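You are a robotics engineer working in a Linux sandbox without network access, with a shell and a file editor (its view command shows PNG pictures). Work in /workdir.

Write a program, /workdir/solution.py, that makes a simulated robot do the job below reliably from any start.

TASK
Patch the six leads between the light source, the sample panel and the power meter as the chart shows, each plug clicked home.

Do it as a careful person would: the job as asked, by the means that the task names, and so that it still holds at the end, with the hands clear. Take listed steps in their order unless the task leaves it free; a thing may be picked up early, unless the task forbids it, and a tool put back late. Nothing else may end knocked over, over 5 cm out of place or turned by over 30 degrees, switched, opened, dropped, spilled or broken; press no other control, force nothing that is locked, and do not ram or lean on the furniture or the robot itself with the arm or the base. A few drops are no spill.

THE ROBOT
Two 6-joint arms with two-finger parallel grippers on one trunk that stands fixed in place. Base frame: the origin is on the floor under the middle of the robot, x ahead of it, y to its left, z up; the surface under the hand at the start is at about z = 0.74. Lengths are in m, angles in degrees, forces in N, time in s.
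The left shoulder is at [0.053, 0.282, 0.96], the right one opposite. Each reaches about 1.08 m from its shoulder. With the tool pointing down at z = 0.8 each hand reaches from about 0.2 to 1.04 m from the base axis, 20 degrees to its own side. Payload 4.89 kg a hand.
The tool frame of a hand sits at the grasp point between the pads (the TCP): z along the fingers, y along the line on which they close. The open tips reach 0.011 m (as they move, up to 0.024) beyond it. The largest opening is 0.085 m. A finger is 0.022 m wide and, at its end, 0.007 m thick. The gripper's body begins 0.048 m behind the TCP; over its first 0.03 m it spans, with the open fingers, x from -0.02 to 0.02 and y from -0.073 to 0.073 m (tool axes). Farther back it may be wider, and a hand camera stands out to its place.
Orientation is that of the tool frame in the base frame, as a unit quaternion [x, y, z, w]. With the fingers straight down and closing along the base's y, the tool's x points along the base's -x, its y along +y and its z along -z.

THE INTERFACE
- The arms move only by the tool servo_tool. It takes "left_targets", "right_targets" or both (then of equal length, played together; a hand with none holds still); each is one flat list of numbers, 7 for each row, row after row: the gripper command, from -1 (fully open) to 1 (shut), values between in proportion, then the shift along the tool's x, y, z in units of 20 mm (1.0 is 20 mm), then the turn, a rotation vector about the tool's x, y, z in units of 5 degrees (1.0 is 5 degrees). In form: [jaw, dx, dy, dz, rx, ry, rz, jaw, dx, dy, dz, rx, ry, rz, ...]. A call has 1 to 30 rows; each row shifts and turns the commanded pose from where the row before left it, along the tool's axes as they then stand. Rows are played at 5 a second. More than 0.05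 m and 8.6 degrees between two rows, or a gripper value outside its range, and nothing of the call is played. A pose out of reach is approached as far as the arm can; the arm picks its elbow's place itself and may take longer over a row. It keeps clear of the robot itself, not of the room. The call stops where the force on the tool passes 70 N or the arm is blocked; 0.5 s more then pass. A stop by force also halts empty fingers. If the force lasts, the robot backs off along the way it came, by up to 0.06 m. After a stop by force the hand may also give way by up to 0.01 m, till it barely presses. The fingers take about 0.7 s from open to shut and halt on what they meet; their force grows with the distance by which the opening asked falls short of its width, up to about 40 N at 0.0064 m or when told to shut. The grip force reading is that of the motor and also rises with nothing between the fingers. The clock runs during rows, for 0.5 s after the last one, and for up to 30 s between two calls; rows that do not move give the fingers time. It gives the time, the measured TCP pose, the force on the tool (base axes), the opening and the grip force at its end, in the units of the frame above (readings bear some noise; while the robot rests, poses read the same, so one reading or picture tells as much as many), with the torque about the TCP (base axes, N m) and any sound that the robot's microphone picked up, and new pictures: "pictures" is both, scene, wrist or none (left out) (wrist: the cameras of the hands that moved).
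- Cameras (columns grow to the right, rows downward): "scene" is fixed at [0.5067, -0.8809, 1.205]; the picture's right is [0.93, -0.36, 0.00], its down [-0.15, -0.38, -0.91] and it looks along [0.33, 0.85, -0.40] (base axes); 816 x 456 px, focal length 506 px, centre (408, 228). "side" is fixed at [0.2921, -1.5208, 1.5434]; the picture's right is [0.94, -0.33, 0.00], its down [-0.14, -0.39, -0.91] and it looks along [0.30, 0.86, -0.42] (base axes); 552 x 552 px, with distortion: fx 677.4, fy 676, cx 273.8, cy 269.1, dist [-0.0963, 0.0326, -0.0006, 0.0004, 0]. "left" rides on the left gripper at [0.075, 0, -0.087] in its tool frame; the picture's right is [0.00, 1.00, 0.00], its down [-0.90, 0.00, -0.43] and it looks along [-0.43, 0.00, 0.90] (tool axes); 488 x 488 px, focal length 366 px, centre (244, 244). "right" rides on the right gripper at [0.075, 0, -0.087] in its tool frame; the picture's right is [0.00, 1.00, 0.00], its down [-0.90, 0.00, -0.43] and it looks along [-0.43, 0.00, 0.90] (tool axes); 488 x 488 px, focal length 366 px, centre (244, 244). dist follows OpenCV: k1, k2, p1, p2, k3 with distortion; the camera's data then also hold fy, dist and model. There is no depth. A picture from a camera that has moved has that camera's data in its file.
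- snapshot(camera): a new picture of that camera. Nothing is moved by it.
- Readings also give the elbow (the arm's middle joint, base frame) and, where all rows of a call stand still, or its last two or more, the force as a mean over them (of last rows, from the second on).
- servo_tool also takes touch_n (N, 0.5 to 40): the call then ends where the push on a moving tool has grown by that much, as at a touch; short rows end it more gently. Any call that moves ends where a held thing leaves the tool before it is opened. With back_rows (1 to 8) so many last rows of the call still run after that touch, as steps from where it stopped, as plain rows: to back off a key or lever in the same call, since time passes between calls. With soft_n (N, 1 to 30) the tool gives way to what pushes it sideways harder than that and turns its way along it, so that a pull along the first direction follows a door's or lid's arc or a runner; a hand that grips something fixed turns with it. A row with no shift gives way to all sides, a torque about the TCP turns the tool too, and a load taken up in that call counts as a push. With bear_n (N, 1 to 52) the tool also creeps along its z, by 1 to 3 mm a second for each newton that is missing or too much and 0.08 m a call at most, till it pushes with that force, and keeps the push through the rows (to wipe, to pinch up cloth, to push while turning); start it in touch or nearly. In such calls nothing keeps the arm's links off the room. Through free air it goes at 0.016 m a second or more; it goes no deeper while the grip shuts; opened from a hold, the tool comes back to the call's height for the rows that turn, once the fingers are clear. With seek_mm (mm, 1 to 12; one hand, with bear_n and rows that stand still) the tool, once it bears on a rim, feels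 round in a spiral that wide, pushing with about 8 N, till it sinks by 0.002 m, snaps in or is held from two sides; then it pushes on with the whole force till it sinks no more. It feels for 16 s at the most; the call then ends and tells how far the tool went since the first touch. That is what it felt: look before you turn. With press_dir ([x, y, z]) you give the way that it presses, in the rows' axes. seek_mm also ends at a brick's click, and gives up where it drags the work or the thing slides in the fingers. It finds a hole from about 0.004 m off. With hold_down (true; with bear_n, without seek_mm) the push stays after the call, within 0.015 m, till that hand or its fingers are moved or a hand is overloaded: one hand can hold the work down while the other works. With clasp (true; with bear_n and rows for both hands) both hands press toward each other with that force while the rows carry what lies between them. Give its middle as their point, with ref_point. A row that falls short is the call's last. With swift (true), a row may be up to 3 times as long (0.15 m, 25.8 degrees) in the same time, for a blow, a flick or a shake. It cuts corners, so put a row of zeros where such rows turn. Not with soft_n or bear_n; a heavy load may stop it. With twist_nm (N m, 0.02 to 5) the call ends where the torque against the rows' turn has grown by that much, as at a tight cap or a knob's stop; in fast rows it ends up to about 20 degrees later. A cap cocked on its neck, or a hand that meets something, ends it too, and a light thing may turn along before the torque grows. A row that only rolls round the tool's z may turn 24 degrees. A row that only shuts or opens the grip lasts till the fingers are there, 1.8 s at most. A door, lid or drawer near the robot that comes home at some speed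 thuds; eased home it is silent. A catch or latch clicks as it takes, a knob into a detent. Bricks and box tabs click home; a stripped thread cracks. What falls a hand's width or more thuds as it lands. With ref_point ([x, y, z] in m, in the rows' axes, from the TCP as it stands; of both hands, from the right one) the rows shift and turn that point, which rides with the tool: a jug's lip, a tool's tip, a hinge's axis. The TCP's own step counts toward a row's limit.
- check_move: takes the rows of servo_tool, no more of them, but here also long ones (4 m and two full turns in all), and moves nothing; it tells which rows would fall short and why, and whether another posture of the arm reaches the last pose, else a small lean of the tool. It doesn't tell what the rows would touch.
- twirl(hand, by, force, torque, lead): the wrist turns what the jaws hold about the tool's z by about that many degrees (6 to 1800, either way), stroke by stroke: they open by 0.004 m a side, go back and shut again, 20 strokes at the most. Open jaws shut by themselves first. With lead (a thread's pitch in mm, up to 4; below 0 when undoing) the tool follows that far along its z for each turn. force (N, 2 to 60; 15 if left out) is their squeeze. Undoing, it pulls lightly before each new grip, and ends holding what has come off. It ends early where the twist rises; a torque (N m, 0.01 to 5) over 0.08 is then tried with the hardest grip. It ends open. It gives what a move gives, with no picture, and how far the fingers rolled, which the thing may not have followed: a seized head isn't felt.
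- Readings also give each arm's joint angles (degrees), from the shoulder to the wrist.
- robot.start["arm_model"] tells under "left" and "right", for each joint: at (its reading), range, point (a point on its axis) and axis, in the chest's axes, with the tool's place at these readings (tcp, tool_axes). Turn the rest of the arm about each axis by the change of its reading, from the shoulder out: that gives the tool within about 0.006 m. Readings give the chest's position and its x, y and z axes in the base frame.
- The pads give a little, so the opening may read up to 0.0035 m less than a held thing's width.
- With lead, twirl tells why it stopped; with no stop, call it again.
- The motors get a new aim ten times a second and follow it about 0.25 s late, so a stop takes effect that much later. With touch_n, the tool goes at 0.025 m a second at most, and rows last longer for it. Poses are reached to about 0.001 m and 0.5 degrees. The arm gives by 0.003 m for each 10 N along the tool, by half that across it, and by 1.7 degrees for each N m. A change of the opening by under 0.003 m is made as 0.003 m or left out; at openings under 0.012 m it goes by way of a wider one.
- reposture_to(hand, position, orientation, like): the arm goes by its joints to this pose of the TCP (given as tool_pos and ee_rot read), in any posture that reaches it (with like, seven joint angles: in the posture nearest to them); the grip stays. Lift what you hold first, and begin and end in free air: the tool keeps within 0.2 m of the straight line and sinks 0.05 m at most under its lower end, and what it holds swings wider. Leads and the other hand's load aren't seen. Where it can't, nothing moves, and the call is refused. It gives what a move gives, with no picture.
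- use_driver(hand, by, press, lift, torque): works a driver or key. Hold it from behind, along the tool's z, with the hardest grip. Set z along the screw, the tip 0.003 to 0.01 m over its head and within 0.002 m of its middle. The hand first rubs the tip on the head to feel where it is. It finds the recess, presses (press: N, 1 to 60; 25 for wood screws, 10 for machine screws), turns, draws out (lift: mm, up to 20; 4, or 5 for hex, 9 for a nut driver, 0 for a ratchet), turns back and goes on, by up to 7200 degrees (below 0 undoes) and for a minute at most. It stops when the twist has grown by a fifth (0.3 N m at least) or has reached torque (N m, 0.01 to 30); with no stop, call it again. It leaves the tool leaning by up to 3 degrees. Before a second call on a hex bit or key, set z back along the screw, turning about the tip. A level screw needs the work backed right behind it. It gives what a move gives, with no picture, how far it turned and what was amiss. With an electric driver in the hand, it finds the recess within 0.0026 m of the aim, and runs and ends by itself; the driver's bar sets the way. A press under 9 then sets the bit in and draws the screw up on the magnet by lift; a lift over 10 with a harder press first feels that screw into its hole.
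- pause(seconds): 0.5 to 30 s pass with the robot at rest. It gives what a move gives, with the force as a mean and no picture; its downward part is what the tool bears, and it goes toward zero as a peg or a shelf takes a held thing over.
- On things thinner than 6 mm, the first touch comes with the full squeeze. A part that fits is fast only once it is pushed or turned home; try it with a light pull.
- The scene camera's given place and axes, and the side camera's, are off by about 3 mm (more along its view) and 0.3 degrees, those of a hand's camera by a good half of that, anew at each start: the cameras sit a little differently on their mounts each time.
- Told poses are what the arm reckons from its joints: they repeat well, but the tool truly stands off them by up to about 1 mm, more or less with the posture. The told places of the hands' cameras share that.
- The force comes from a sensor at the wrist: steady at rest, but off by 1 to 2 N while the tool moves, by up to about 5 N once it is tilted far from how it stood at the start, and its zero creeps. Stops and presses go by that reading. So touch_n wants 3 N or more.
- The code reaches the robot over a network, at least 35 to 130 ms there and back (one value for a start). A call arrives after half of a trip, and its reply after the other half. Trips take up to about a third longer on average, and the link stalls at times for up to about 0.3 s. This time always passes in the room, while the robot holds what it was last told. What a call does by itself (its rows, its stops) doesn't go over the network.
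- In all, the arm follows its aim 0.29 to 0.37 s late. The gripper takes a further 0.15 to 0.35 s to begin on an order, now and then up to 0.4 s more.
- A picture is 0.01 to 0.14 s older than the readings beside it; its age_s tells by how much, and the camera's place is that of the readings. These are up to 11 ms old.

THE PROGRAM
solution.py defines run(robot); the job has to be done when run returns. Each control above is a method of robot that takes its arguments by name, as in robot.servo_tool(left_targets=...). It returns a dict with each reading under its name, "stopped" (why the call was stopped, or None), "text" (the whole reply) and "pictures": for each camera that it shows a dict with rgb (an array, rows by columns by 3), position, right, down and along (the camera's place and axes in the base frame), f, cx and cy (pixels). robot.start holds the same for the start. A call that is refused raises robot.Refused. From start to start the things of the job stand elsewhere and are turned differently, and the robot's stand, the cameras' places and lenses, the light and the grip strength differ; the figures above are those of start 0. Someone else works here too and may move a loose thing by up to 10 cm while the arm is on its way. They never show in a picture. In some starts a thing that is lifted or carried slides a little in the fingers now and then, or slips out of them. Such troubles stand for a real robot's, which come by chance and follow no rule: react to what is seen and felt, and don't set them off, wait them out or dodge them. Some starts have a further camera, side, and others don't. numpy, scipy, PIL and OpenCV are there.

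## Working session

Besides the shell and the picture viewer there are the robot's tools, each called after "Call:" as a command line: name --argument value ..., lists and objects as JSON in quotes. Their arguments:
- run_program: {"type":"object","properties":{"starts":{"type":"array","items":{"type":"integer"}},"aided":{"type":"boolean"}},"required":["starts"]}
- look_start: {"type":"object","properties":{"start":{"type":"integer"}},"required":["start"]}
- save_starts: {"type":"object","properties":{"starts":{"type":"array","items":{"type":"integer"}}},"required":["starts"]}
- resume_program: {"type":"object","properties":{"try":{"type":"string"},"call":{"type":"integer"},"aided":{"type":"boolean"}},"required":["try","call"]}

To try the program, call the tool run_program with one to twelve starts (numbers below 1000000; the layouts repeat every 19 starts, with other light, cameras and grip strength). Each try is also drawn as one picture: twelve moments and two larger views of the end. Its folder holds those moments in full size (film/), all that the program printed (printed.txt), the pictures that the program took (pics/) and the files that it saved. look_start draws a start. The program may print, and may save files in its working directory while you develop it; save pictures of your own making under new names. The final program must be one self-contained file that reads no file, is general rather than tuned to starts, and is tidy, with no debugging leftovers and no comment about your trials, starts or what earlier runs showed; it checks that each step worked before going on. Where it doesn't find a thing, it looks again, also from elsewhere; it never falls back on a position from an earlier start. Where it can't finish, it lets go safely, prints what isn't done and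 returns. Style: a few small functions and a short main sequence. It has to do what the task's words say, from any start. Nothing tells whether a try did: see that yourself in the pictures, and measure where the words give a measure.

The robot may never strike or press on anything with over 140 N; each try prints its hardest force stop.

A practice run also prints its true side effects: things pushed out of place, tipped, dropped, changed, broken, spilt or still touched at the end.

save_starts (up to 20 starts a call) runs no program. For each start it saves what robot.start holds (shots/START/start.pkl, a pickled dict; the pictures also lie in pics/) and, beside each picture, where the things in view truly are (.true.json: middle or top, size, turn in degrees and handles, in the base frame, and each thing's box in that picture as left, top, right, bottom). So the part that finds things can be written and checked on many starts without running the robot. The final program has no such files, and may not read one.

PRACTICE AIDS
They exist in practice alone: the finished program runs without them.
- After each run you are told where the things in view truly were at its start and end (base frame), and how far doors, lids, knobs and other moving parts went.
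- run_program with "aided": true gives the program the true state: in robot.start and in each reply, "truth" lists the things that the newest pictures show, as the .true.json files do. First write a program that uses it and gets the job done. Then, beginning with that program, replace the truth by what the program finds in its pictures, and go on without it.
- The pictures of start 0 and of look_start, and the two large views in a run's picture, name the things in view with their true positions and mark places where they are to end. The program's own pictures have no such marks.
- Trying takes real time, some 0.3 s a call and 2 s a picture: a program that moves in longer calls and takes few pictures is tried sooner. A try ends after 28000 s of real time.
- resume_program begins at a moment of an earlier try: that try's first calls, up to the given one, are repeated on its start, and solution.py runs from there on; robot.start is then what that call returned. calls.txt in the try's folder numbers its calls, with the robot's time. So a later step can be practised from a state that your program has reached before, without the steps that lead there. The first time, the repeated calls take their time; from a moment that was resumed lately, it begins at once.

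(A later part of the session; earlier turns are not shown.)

View /workdir/dev/m0.png

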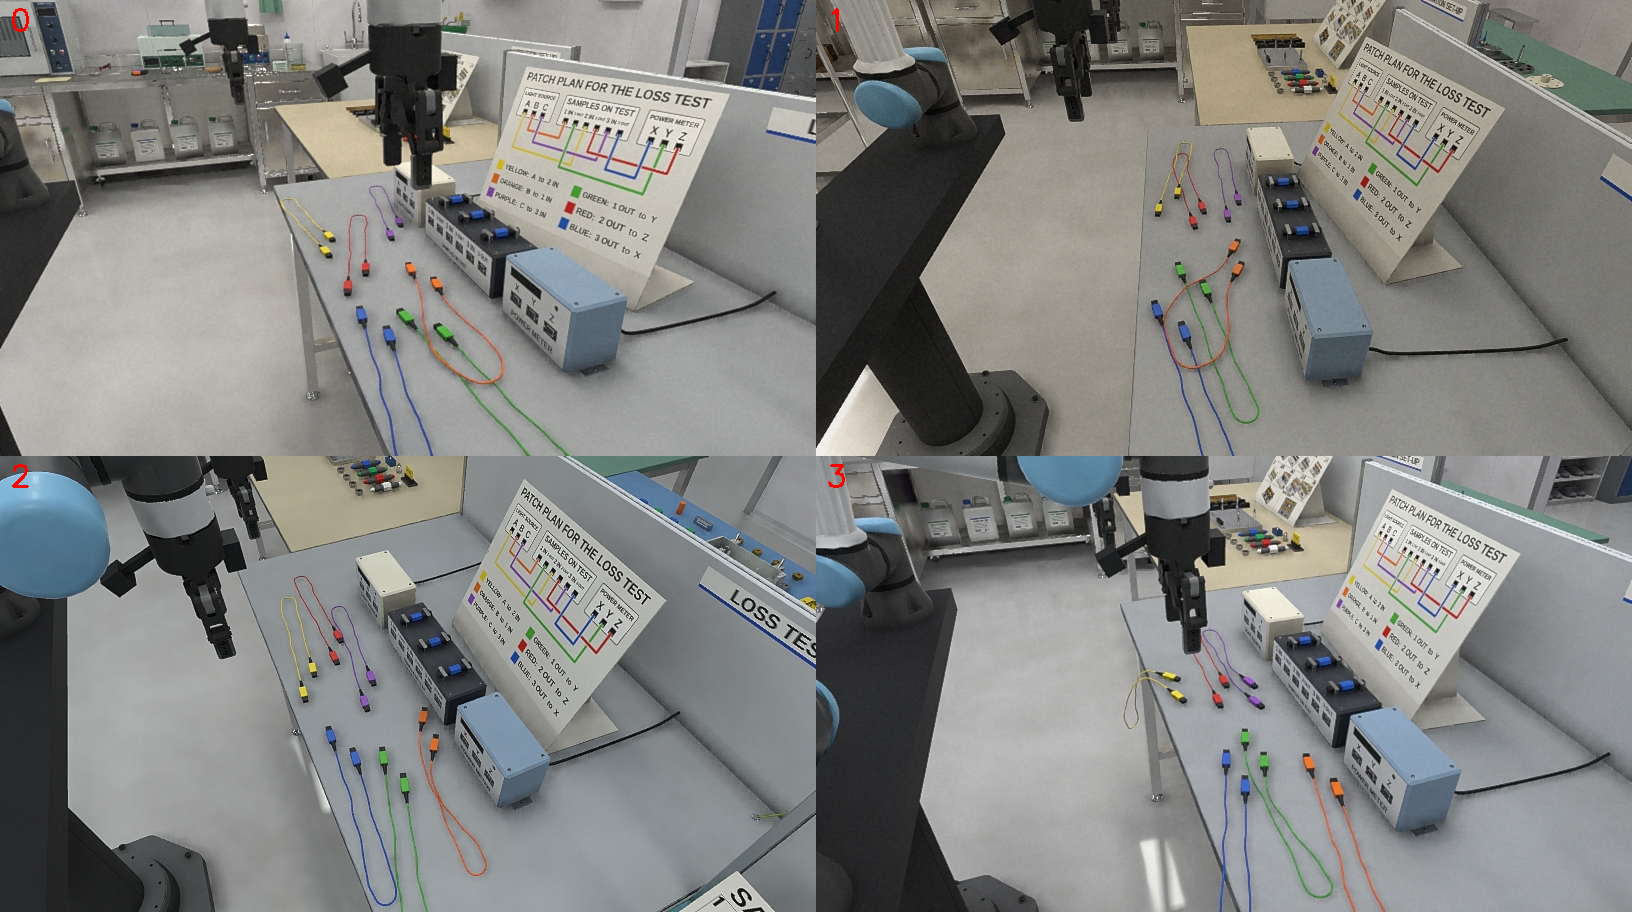

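View /workdir/dev/m1.png

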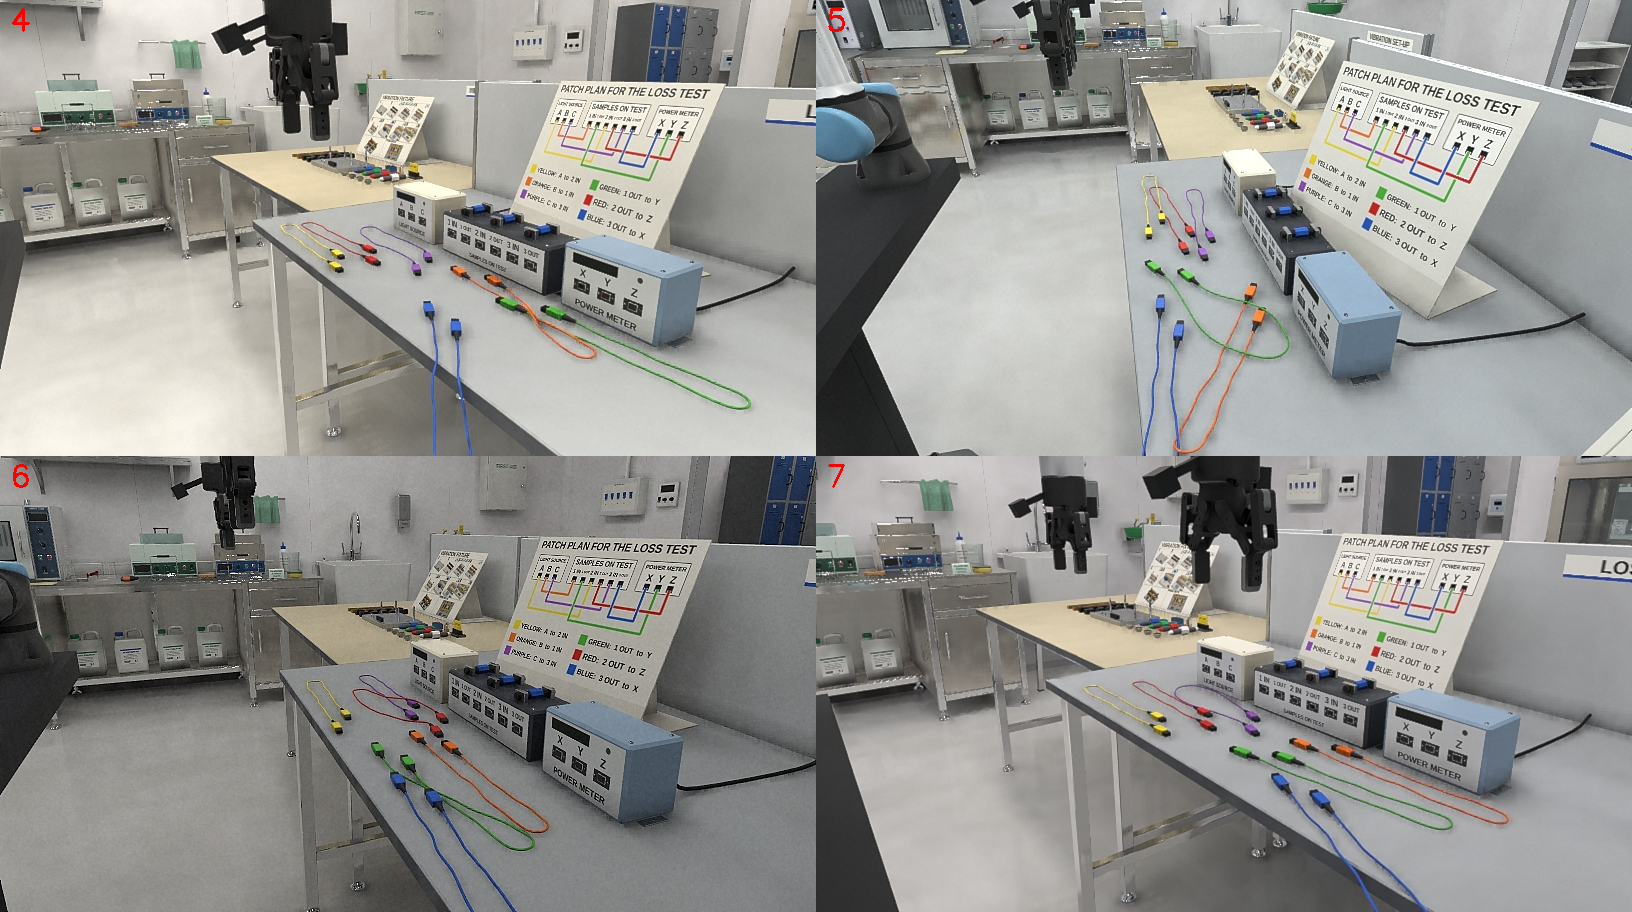

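View /workdir/dev/m2.png

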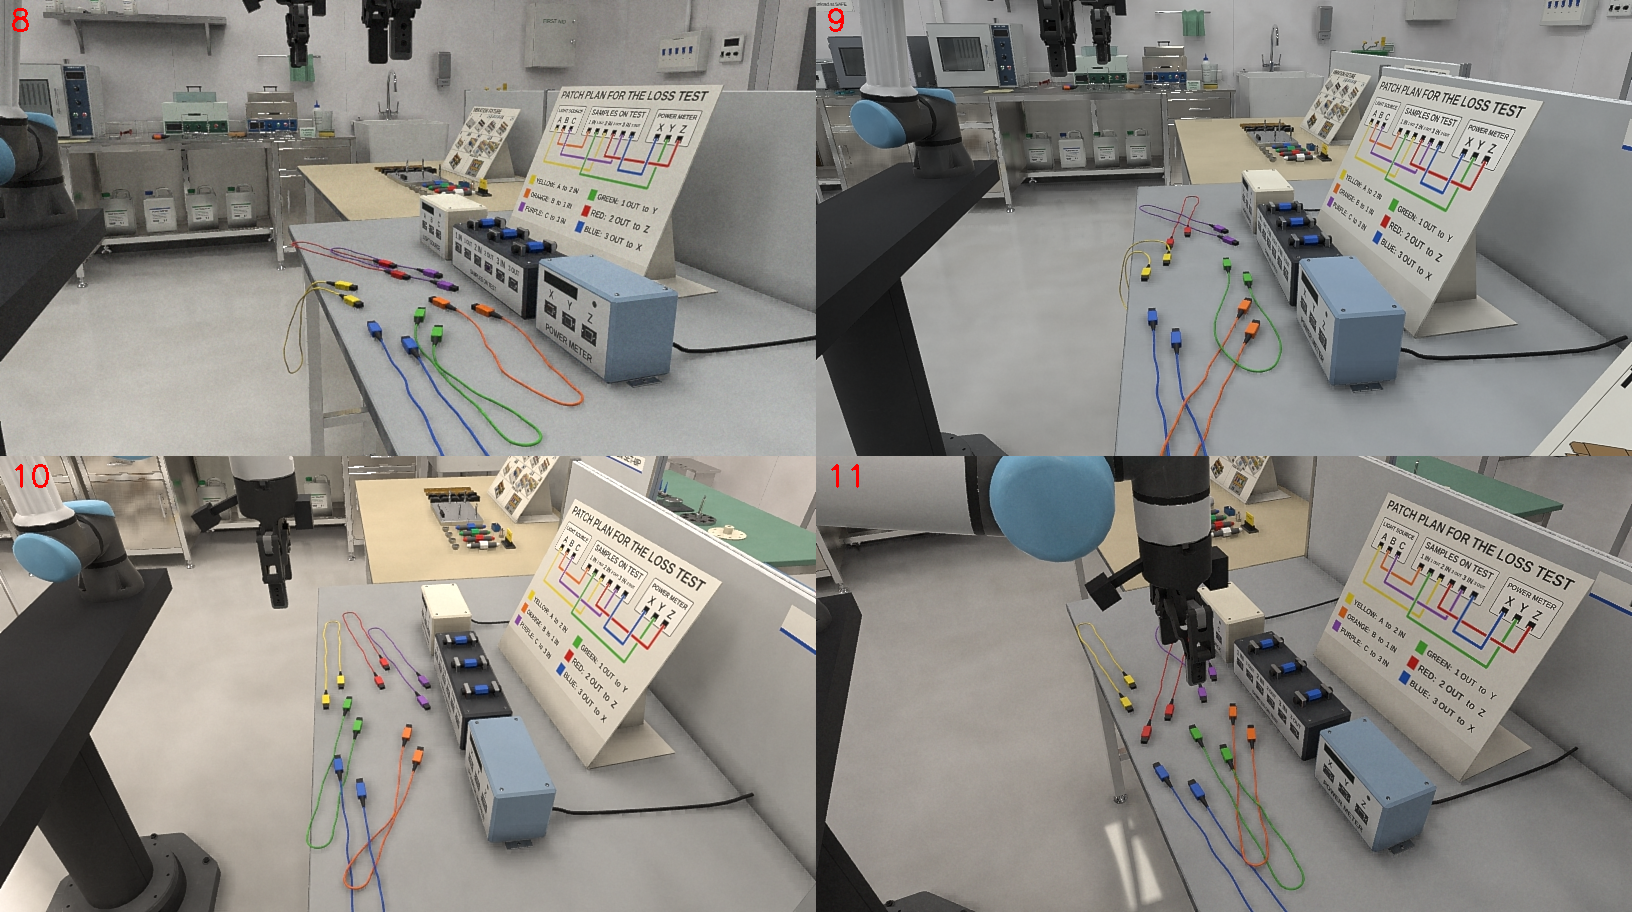

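View /workdir/dev/m3.png

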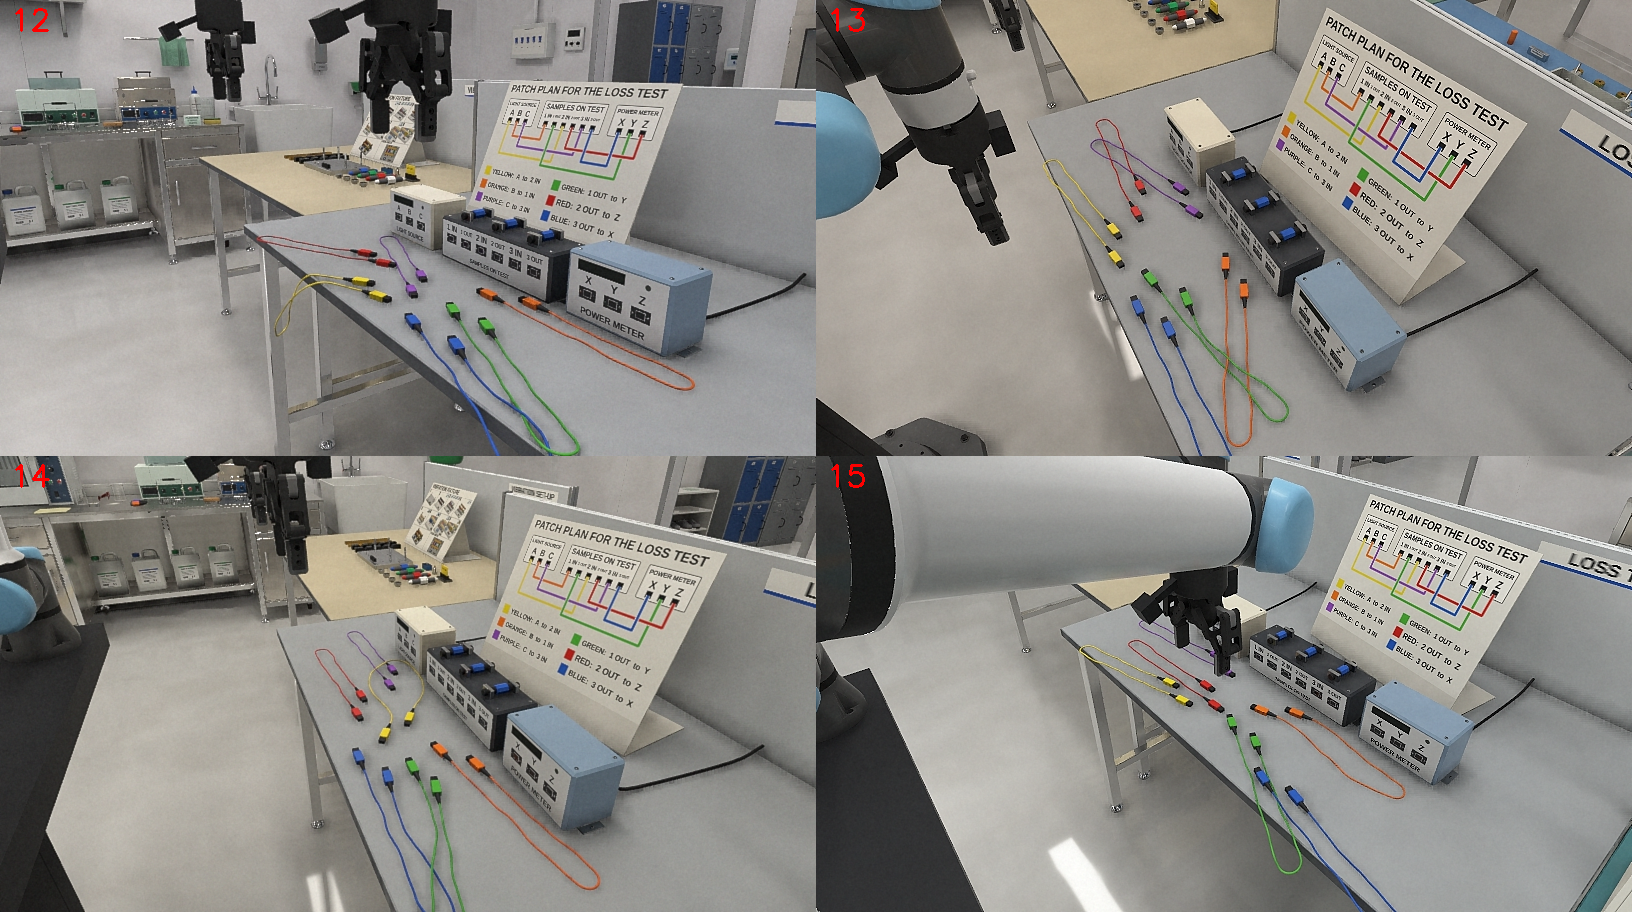

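View /workdir/dev/m4.png

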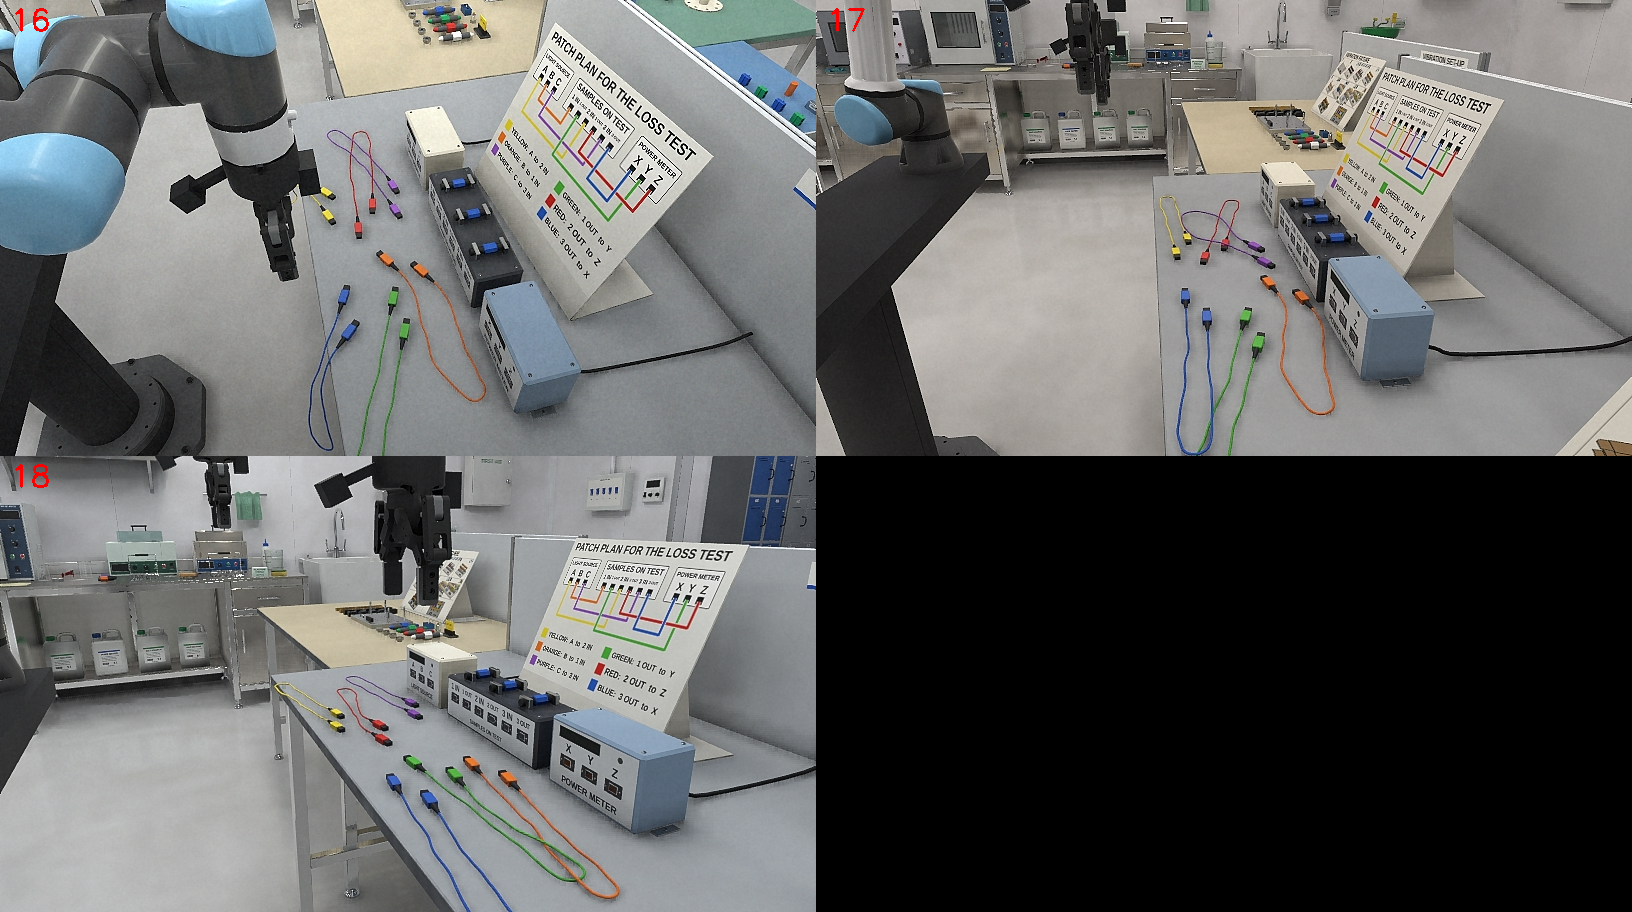

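```bash
cd /workdir; cat > dev/tr.py <<'E'
import json,glob
for s in range(19):
    T={}
    for f in glob.glob(f'shots/{s}/pics/*.true.json'):
        for t in json.load(open(f))['things']:
            T[(t['name'],tuple(t['centre']))]=t
    print(s, ' '.join(f"{k[0].split()[0][:2]}({k[1][0]:.2f},{k[1][1]:.2f},{k[1][2]:.3f};{t['yaw']:.0f},{t['tilt']})" for k,t in sorted(T.items()) if 'plug' in k[0]), set(k[0] for k in T if 'test' not in k[0]), set(tuple(t['size']) for t in T.values() if 'size' in t))
E
python3 dev/tr.py
```

```text
0 gr(0.75,-0.25,0.745;7,90) gr(0.79,-0.31,0.745;7,90) or(0.81,-0.11,0.745;-8,90) or(0.84,-0.18,0.745;-8,90) pu(0.83,0.06,0.745;170,90) pu(0.87,0.12,0.745;170,90) re(0.69,-0.12,0.745;164,90) re(0.74,-0.06,0.745;164,90) ye(0.68,0.04,0.745;-172,90) ye(0.70,0.10,0.745;-172,90) set() {(0.014, 0.011, 0.062)}
1 gr(0.67,-0.13,0.745;12,90) gr(0.72,-0.19,0.745;12,90) or(0.78,-0.14,0.745;-28,90) or(0.78,-0.07,0.745;-28,90) pu(0.78,0.06,0.745;180,90) pu(0.81,0.12,0.745;180,90) re(0.70,0.04,0.745;-171,90) re(0.73,0.10,0.745;-172,90) ye(0.63,0.10,0.745;172,90) ye(0.67,0.17,0.745;173,90) set() {(0.014, 0.011, 0.062)}
2 gr(0.71,-0.27,0.745;-17,90) gr(0.72,-0.34,0.745;-17,90) or(0.81,-0.28,0.745;-35,90) or(0.82,-0.21,0.745;-35,90) pu(0.73,-0.11,0.745;174,90) pu(0.77,-0.05,0.745;174,90) re(0.72,0.04,0.745;-180,90) re(0.75,0.11,0.745;-180,90) ye(0.62,-0.04,0.745;173,90) ye(0.66,0.03,0.745;173,90) set() {(0.014, 0.011, 0.062)}
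3 gr(0.71,-0.23,0.745;-19,90) gr(0.72,-0.30,0.745;-19,90) or(0.79,-0.33,0.745;-13,90) or(0.81,-0.40,0.745;-13,90) pu(0.77,-0.11,0.745;-165,90) pu(0.79,-0.04,0.745;-165,90) re(0.70,-0.08,0.745;178,90) re(0.74,-0.02,0.745;178,90) ye(0.63,-0.04,0.745;-159,90) ye(0.63,0.03,0.746;-137,90) set() {(0.014, 0.011, 0.062)}
4 gr(0.83,-0.25,0.745;5,90) gr(0.87,-0.31,0.745;5,90) or(0.85,-0.09,0.745;-7,90) or(0.87,-0.16,0.745;-7,90) pu(0.79,-0.03,0.745;155,90) pu(0.85,0.02,0.745;155,90) re(0.74,0.06,0.745;-177,90) re(0.77,0.13,0.745;-177,90) ye(0.67,0.07,0.745;179,90) ye(0.70,0.13,0.745;179,90) set() {(0.014, 0.011, 0.062)}
5 gr(0.65,-0.06,0.745;26,90) gr(0.70,-0.10,0.745;26,90) or(0.79,-0.25,0.745;-31,90) or(0.80,-0.18,0.745;-31,90) pu(0.74,-0.02,0.745;-177,90) pu(0.77,0.05,0.745;-177,90) re(0.71,0.01,0.745;-173,90) re(0.73,0.08,0.745;-173,90) ye(0.65,0.10,0.745;177,90) ye(0.68,0.16,0.745;176,90) set() {(0.014, 0.011, 0.062)}
6 gr(0.70,-0.22,0.745;-5,90) gr(0.73,-0.29,0.745;-5,90) or(0.78,-0.19,0.745;1,90) or(0.82,-0.26,0.745;1,90) pu(0.82,-0.07,0.745;-179,90) pu(0.85,-0.00,0.745;-179,90) re(0.83,-0.17,0.745;173,90) re(0.87,-0.11,0.745;173,90) ye(0.66,-0.08,0.745;178,90) ye(0.70,-0.02,0.745;178,90) set() {(0.014, 0.011, 0.062)}
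7 gr(0.68,-0.04,0.745;9,90) gr(0.72,-0.10,0.745;9,90) or(0.78,-0.07,0.745;3,90) or(0.82,-0.14,0.745;3,90) pu(0.76,0.04,0.745;164,90) pu(0.81,0.09,0.745;164,90) re(0.71,0.11,0.745;176,90) re(0.75,0.17,0.745;176,90) ye(0.63,0.14,0.745;180,90) ye(0.66,0.20,0.745;180,90) set() {(0.014, 0.011, 0.062)}
8 gr(0.71,-0.20,0.745;-25,90) gr(0.71,-0.27,0.745;-25,90) or(0.76,-0.16,0.745;20,90) or(0.81,-0.21,0.745;20,90) pu(0.79,0.00,0.745;-153,90) pu(0.80,-0.07,0.745;-153,90) re(0.73,0.08,0.745;-151,90) re(0.73,0.01,0.745;-151,90) ye(0.63,-0.10,0.745;-159,90) ye(0.63,-0.02,0.746;-136,89) set() {(0.014, 0.011, 0.062)}
9 gr(0.77,-0.18,0.745;-3,90) gr(0.80,-0.25,0.745;-3,90) or(0.78,-0.41,0.745;-27,90) or(0.78,-0.35,0.745;-27,90) pu(0.78,0.02,0.745;-147,90) pu(0.79,-0.06,0.745;-144,90) re(0.67,-0.05,0.745;171,90) re(0.71,0.01,0.745;175,90) ye(0.62,-0.19,0.745;172,90) ye(0.66,-0.13,0.745;172,90) set() {(0.014, 0.011, 0.062)}
10 gr(0.66,-0.09,0.745;-12,90) gr(0.67,-0.16,0.745;-12,90) or(0.76,-0.20,0.745;-18,90) or(0.77,-0.26,0.745;-21,90) pu(0.81,-0.09,0.745;-164,90) pu(0.82,-0.02,0.745;-164,90) re(0.73,-0.01,0.745;-167,90) re(0.74,0.06,0.745;-167,90) ye(0.61,-0.06,0.745;-180,90) ye(0.65,0.00,0.745;-180,90) set() {(0.014, 0.011, 0.062)}
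11 gr(0.76,-0.21,0.745;-2,90) gr(0.79,-0.28,0.745;-7,90) or(0.84,-0.18,0.745;-24,90) or(0.85,-0.26,0.745;-23,90) pu(0.82,-0.10,0.745;167,90) pu(0.86,-0.04,0.745;167,90) re(0.68,-0.16,0.745;151,90) re(0.74,-0.12,0.745;151,90) ye(0.67,-0.06,0.745;-175,90) ye(0.69,0.00,0.745;-175,90) set() {(0.014, 0.011, 0.062)}
12 gr(0.76,-0.24,0.745;-22,90) gr(0.76,-0.32,0.745;-22,90) or(0.85,-0.23,0.745;1,90) or(0.88,-0.29,0.745;1,90) pu(0.75,-0.13,0.745;159,90) pu(0.80,-0.08,0.745;159,90) re(0.78,0.08,0.745;-152,90) re(0.78,0.01,0.745;-153,90) ye(0.69,-0.12,0.745;-162,90) ye(0.69,-0.05,0.745;-147,90) set() {(0.014, 0.011, 0.062)}
13 gr(0.72,-0.15,0.745;9,90) gr(0.76,-0.23,0.745;-6,90) or(0.85,-0.26,0.745;-27,90) or(0.85,-0.19,0.745;-27,90) pu(0.86,-0.02,0.745;-159,90) pu(0.87,0.05,0.745;-163,90) re(0.76,0.03,0.745;-179,90) re(0.80,0.10,0.745;178,90) ye(0.68,-0.07,0.745;-171,90) ye(0.70,0.00,0.745;-171,90) set() {(0.014, 0.011, 0.062)}
14 gr(0.71,-0.24,0.745;-4,90) gr(0.72,-0.30,0.745;-16,90) or(0.77,-0.21,0.745;8,90) or(0.81,-0.27,0.745;8,90) pu(0.77,0.06,0.745;-179,90) pu(0.80,0.13,0.745;-179,90) re(0.67,-0.03,0.745;-177,90) re(0.70,0.04,0.745;-177,90) ye(0.70,-0.12,0.745;145,90) ye(0.77,-0.09,0.745;145,90) set() {(0.014, 0.011, 0.062)}
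15 gr(0.69,-0.12,0.745;-27,90) gr(0.69,-0.05,0.745;-27,90) or(0.77,-0.06,0.745;17,90) or(0.81,-0.11,0.745;17,90) pu(0.80,0.11,0.745;-174,90) pu(0.82,0.18,0.745;-174,90) re(0.70,0.03,0.745;-177,90) re(0.73,0.10,0.745;-177,90) ye(0.65,0.09,0.745;-166,90) ye(0.67,0.16,0.745;-166,90) set() {(0.014, 0.011, 0.062)}
16 gr(0.77,-0.24,0.745;-24,90) gr(0.77,-0.32,0.745;-24,90) or(0.78,-0.15,0.745;27,90) or(0.84,-0.19,0.745;27,90) pu(0.83,-0.01,0.745;-167,90) pu(0.84,0.07,0.745;-170,90) re(0.74,-0.04,0.745;173,90) re(0.79,0.02,0.745;168,90) ye(0.69,0.01,0.745;-162,90) ye(0.69,0.08,0.746;-145,89) set() {(0.014, 0.011, 0.062)}
17 gr(0.78,-0.33,0.745;-21,90) gr(0.78,-0.41,0.745;-21,90) or(0.84,-0.23,0.745;12,90) or(0.88,-0.29,0.745;12,90) pu(0.84,-0.06,0.745;-150,90) pu(0.84,-0.14,0.745;-150,90) re(0.74,-0.10,0.745;165,90) re(0.78,-0.05,0.745;165,90) ye(0.68,-0.07,0.745;-176,90) ye(0.71,-0.01,0.745;-176,90) set() {(0.014, 0.011, 0.062)}
18 gr(0.74,-0.15,0.745;5,90) gr(0.78,-0.22,0.745;-6,90) or(0.82,-0.20,0.745;-8,90) or(0.85,-0.27,0.745;-8,90) pu(0.84,0.07,0.745;-173,90) pu(0.86,0.14,0.745;-173,90) re(0.73,-0.03,0.745;-171,90) re(0.75,0.04,0.745;-171,90) ye(0.68,0.06,0.745;-171,90) ye(0.70,0.13,0.745;-171,90) set() {(0.014, 0.011, 0.062)}
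```

```bash
cd /workdir; cat > dev/lib0.py <<'E'
import numpy as np, pickle, time
from scipy.spatial.transform import Rotation as Rot
np.set_printoptions(precision=4, suppress=True, linewidth=160)

def frame(yaw=0.0, pitch=0.0):
    """fingers down, leaning forward by pitch, heading yaw"""
    return Rot.from_euler('z', yaw, degrees=True).as_matrix() @ Rot.from_euler('y', -pitch, degrees=True).as_matrix() @ np.diag([-1.,1,-1])

class Hand:
    def __init__(s, robot, name):
        s.robot, s.name, s.jaw = robot, name, -1.0
        s.take(robot.start)
    def take(s, r):
        s.r = r
        s.p = np.array(r[s.name+'_tool_pos'], float)
        s.R = Rot.from_quat(r[s.name+'_ee_rot']).as_matrix()
        s.f = np.array(r[s.name+'_ft_force'], float)
        s.gap = r[s.name+'_finger_gap']
        return r
    def rows(s, p, R, step=0.04, turn=8.0):
        rv = Rot.from_matrix(s.R.T @ R).as_rotvec(degrees=True)
        d = np.asarray(p) - s.p
        n = int(max(1, np.ceil(np.linalg.norm(d)/step), np.ceil(np.linalg.norm(rv)/turn)))
        out = []
        for i in range(n):
            Ri = s.R @ Rot.from_rotvec(rv*i/n, degrees=True).as_matrix()
            out.append([s.jaw, *(Ri.T @ d/n/0.02), *(rv/n/5)])
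        return out
    def play(s, rows, **kw):
        return s.take(s.robot.servo_tool(**{s.name+'_targets': [float(v) for r in rows for v in r]}, **kw))
    def move(s, p, R=None, step=0.04, **kw):
        R = s.R if R is None else R
        rows = s.rows(p, R, step)
        while len(rows) > 30:
            s.play(rows[:30]); rows = rows[30:]
        r = s.play(rows, **kw)
        print(s.name, 't', r['t'], 'err', s.p-p, Rot.from_matrix(R.T@s.R).as_rotvec(degrees=True), 'f', s.f, r['stopped'], r[s.name+'_joint angles'])
        return r
    def grip(s, gap, **kw):
        s.jaw = float(np.clip(1-2*gap/0.085, -1, 1))
        return s.play([[s.jaw,0,0,0,0,0,0]], **kw)
E
cat dev/lib0.py > solution.py; cat >> solution.py <<'E'

def run(robot):
    R = Hand(robot,'right'); L = Hand(robot,'left')
    print(robot.start.keys())
    r = L.move([0.55,0.45,1.05], frame())
    print(r['text']); print(r.keys())
    R.move([0.75,-0.05,1.0], frame(0,45), pictures='wrist')
    R.move([0.85,-0.02,1.0], frame(0,90), pictures='wrist')
    R.move([0.80,-0.05,0.86], frame(0,50), pictures='both')
    R.move([0.87,-0.05,0.80], frame(0,50), pictures='both')
    R.move([0.87,-0.05,0.79], frame(0,20), pictures='both')
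    R.move([0.85,-0.25,0.80], frame(0,50), pictures='wrist')
    R.move([0.85,0.17,0.80], frame(0,50), pictures='wrist')
    R.move([0.75,0.0,0.85], frame(0,0))
    R.move([0.751,-0.252,0.80], frame(90,0), pictures='wrist')
    R.move([0.751,-0.252,0.775], frame(90,0), pictures='wrist')
    R.move([0.751,-0.262,0.775], frame(0,0), pictures='wrist')
    R.move([0.69,-0.135,0.775], frame(90,30), pictures='wrist')
    print(robot.snapshot(camera='scene').keys())
E
```

```text
(no output)
```

Call:
run_program --starts '[0]' --aided true

```text
start 0: the program ran to its end; ended at 31 s after 14 calls; force stops 0; side effects: none; picture: runs/002_start0/film.png
truly, at the start (base frame, m): yellow test lead middle [0.669, 0.237, 0.742]; yellow test plug middle [0.682, 0.036, 0.745], turned -172.0 degrees; yellow test plug middle [0.705, 0.105, 0.745], turned -172.0 degrees; orange test lead middle [0.804, -0.302, 0.743]; orange test plug middle [0.814, -0.108, 0.745], turned -8.0 degrees; orange test plug middle [0.837, -0.177, 0.745], turned -8.0 degrees; purple test lead middle [0.878, 0.256, 0.742]; purple test plug middle [0.831, 0.064, 0.745], turned 170.0 degrees; purple test plug middle [0.874, 0.123, 0.745], turned 170.0 degrees; green test lead middle [0.789, -0.448, 0.742]; green test plug middle [0.751, -0.252, 0.745], turned 7.0 degrees; green test plug middle [0.791, -0.313, 0.745], turned 7.0 degrees; red test lead middle [0.76, 0.072, 0.742]; red test plug middle [0.69, -0.115, 0.745], turned 164.0 degrees; red test plug middle [0.739, -0.061, 0.745], turned 164.0 degrees; blue test lead middle [0.672, -0.422, 0.742]
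truly, at the end (base frame, m): yellow test lead middle [0.669, 0.237, 0.742]; yellow test plug middle [0.682, 0.036, 0.745], turned -172.0 degrees; yellow test plug middle [0.705, 0.105, 0.745], turned -172.0 degrees; orange test lead middle [0.804, -0.302, 0.743]; orange test plug middle [0.814, -0.108, 0.745], turned -8.0 degrees; orange test plug middle [0.837, -0.177, 0.745], turned -8.0 degrees; purple test lead middle [0.878, 0.256, 0.742]; purple test plug middle [0.831, 0.064, 0.745], turned 170.0 degrees; purple test plug middle [0.874, 0.123, 0.745], turned 170.0 degrees; green test lead middle [0.789, -0.448, 0.742]; green test plug middle [0.751, -0.252, 0.745], turned 7.0 degrees; green test plug middle [0.791, -0.313, 0.745], turned 7.0 degrees; red test lead middle [0.76, 0.072, 0.742]; red test plug middle [0.69, -0.115, 0.745], turned 164.0 degrees; red test plug middle [0.739, -0.061, 0.745], turned 164.0 degrees; blue test lead middle [0.672, -0.422, 0.742]
1, 0.4, -0.1]
right_wrist_torque: [-0.04, 0.02, 0.0]
right_finger_gap: 0.0851
right_finger_force: 0.0
right_joint angles: [-7.0, 20.7, 0.0, 81.1, 101.9, 90.1, -6.9]
right_elbow: [0.2099, -0.4312, 1.3571]
left joints allow a turn about the tool's z of: [150.0, -190.0]
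chest position: [-0.0001, 0.0, 0.96]
chest axes: [[1.0, 0.0001, 0.0], [-0.0001, 1.0, -0.0001], [0.0, 0.0001, 1.0]]
dict_keys(['stopped', 'text', 't', 'left_tool_pos', 'left_ee_rot', 'left_ft_force', 'left_wrist_torque', 'left_finger_gap', 'left_finger_force', 'left_joint angles', 'left_elbow', 'right_tool_pos', 'right_ee_rot', 'right_ft_force', 'right_wrist_torque', 'right_finger_gap', 'right_finger_force', 'right_joint angles', 'right_elbow', "left joints allow a turn about the tool's z of", 'chest position', 'chest axes', 'truth', 'pictures'])
right t 4.3 err [0.     0.0006 0.0002] [0.1936 0.0776 0.1679] f [-2.4  1.5  1. ] None [23.5, 31.8, 0.0, 91.9, 166.0, 106.5, 17.3]
right t 6.2 err [-0.0004  0.0001  0.0007] [-0.162  0.081  0.162] f [-3.   5.3  1.8] None [24.7, 61.4, 0.0, 70.7, 221.9, 114.4, 0.3]
right t 8.0 err [ 0.0001 -0.0007 -0.0005] [-0.0968 -0.4144 -0.2077] f [-2.   1.9  1.2] None [22.0, 50.0, 0.0, 88.5, 186.8, 106.7, 14.2]
right t 9.3 err [ 0.0002  0.     -0.0001] [-0.0484  0.4577 -0.1039] f [-2.9  2.4  0.9] None [20.0, 61.5, 0.0, 74.2, 183.5, 105.0, 13.1]
right t 10.8 err [-0.0001 -0.0002 -0.0009] [ 0.1725 -0.1487  0.3185] f [-1.1  0.7  0.3] None [17.6, 59.8, 0.0, 59.2, 138.4, 96.1, 16.9]
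right t 13.6 err [ 0.0014  0.0009 -0.0004] [-0.2561 -0.1584 -0.007 ] f [-2.3  2.1  0.7] None [3.4, 53.9, 0.0, 94.2, 198.3, 92.3, 2.1]
right t 17.3 err [ 0.0004 -0.0016 -0.0003] [-0.1039 -0.0546  0.0484] f [-2.7  1.5  0.5] None [35.0, 75.9, 0.0, 41.1, 161.3, 116.0, 24.3]
right t 19.4 err [-0.0008  0.0011  0.0015] [ 0.     -0.1146  0.    ] f [-0.3  0.5 -0.2] None [21.9, 50.6, 0.0, 59.7, 110.4, 90.1, 21.9]
right t 23.3 err [-0.0004  0.0004 -0.0002] [-0.081  -0.081   0.1621] f [-0.2  0.3  0.2] None [2.9, 42.0, 0.0, 84.7, 126.6, 90.0, -87.0]
right t 24.3 err [-0.0002  0.0003  0.0001] [-0.081  -0.081   0.1621] f [-0.2 -0.1  0. ] None [2.9, 44.0, 0.0, 85.3, 129.2, 90.0, -87.0]
right t 27.4 err [-0.0005  0.0002  0.0003] [ 0.2292  0.3438 -0.1146] f [-0.2  0.7 -0.2] None [2.1, 43.8, 0.0, 85.6, 129.1, 90.3, 2.0]
right t 30.5 err [ 0.0006  0.     -0.0002] [ 0.2081  0.1789 -0.4751] f [-1.8  2.1 -3.6] None [2.8, 41.4, 0.0, 97.9, 141.2, 60.3, -87.1]
dict_keys(['stopped', 'text', 'taken', 'truth', 'pictures'])
```

```bash
cd /workdir; ls -R runs/002_start0; cat runs/002_start0/calls.txt | cut -c1-200; head -c 1800 runs/002_start0/printed.txt; cat > dev/mo.py <<'E'
import sys, numpy as np, cv2
# usage: mo.py out cols scale files...
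out,cols,sc=sys.argv[1],int(sys.argv[2]),float(sys.argv[3])
ims=[]
for f in sys.argv[4:]:
    crop=None
    if ':' in f: f,c=f.split(':'); crop=[int(v) for v in c.split(',')]
    im=cv2.imread(f)
    if crop: im=im[crop[1]:crop[3],crop[0]:crop[2]]
    im=cv2.resize(im,None,fx=sc,fy=sc,interpolation=cv2.INTER_CUBIC if sc>1 else cv2.INTER_AREA)
    cv2.putText(im,f.split('/')[-1][:-4],(4,14),0,.45,(0,0,255),1); ims.append(im)
h=max(i.shape[0] for i in ims); w=max(i.shape[1] for i in ims)
rows=-(-len(ims)//cols); M=np.zeros((rows*h,cols*w,3),np.uint8)
for k,i in enumerate(ims): M[k//cols*h:k//cols*h+i.shape[0],k%cols*w:k%cols*w+i.shape[1]]=i
cv2.imwrite(out,M)
E
python3 dev/mo.py dev/a.png 4 1 runs/002_start0/pics/0{0[1-9],1*}_right.png
```

```text
runs/002_start0:
calls.txt
film
film.png
pics
printed.txt
solution.py

runs/002_start0/film:
00_0s.png
01_6s.png
02_8s.png
03_8s.png
04_9s.png
05_11s.png
06_17s.png
07_23s.png
08_30s.png
09_30s.png
10_31s.png
11_31s.png

runs/002_start0/pics:
000_left.json
000_left.png
000_right.json
000_right.png
000_scene.json
000_scene.png
000_side.json
000_side.png
002_right.json
002_right.png
003_right.json
003_right.png
005_right.json
005_right.png
005_scene.json
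005_scene.png
006_right.json
006_right.png
006_scene.json
006_scene.png
007_right.json
007_right.png
007_scene.json
007_scene.png
008_right.json
008_right.png
009_right.json
009_right.png
012_right.json
012_right.png
014_right.json
014_right.png
015_right.json
015_right.png
016_right.json
016_right.png
018_scene.json
018_scene.png
1 1.8 s servo_tool
2 4.3 s servo_tool
3 6.2 s servo_tool
4 8.0 s servo_tool
5 9.3 s servo_tool
6 10.8 s servo_tool
7 13.6 s servo_tool
8 17.3 s servo_tool
9 19.4 s servo_tool
10 23.3 s servo_tool
11 24.3 s servo_tool
12 27.4 s servo_tool
13 30.5 s servo_tool
14 30.6 s snapshot
dict_keys(['stopped', 'text', 't', 'left_tool_pos', 'left_ee_rot', 'left_ft_force', 'left_wrist_torque', 'left_finger_gap', 'left_finger_force', 'left_joint angles', 'left_elbow', 'right_tool_pos', 'right_ee_rot', 'right_ft_force', 'right_wrist_torque', 'right_finger_gap', 'right_finger_force', 'right_joint angles', 'right_elbow', 'chest position', 'chest axes', 'truth', 'pictures', 'arm_model'])
left t 1.8 err [-0.0007  0.0009 -0.0001] [ 0.1146 -0.1146  0.    ] f [-0.2 -0.6  0.1] None [-19.5, -1.2, 0.0, 105.0, 103.7, 89.9, -19.5]
t: 1.8
left_tool_pos: [0.5493, 0.4509, 1.0499]
left_ee_rot: [0.0, 1.0, -0.001, 0.001]
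left_ft_force: [-0.2, -0.6, 0.1]
left_wrist_torque: [0.09, -0.05, 0.0]
left_finger_gap: 0.0851
left_finger_force: 0.0
left_joint angles: [-19.5, -1.2, 0.0, 105.0, 103.7, 89.9, -19.5]
left_elbow: [0.0541, 0.41, 1.3849]
right_tool_pos: [0.7061, -0.3648, 1.0354]
right_ee_rot: [0.001, 1.0, -0.001, 0.0]
right_ft_force: [0.1, 0.4, -0.1]
right_wrist_torque: [-0.04, 0.02, 0.0]
right_finger_gap: 0.0851
right_finger_force: 0.0
right_joint angles: [-7.0, 20.7, 0.0, 81.1, 101.9, 90.1, -6.9]
right_elbow: [0.2099, -0.4312, 1.3571]
left joints allow a turn about the tool's z of: [150.0, -190.0]
chest position: [-0.0001, 0.0, 0.96]
chest axes: [[1.0, 0.0001, 0.0], [-0.0001, 1.0, -0.0001], [0.0, 0.0001, 1.0]]
dict_keys(['stopped', 'text', 't', 'left_tool_pos', 'left_ee_rot', 'left_ft_force', 'left_wrist_torque', 'left_finger_gap', 'left_finger_force', 'left_joint angles', 'left_elbow', 'right_tool_pos', 'right_ee_rot', 'right_ft_force', 'right_wrist_torque', 'right_finger_gap', 'right_finger_force', 'right_joint angles', 'right_elbow', "left joints allow a turn about the tool's z of", 'chest position', 'chest axes', 'truth', 'pictures'])
right t 4.3 err [0.     0.0006 0.0002]
```

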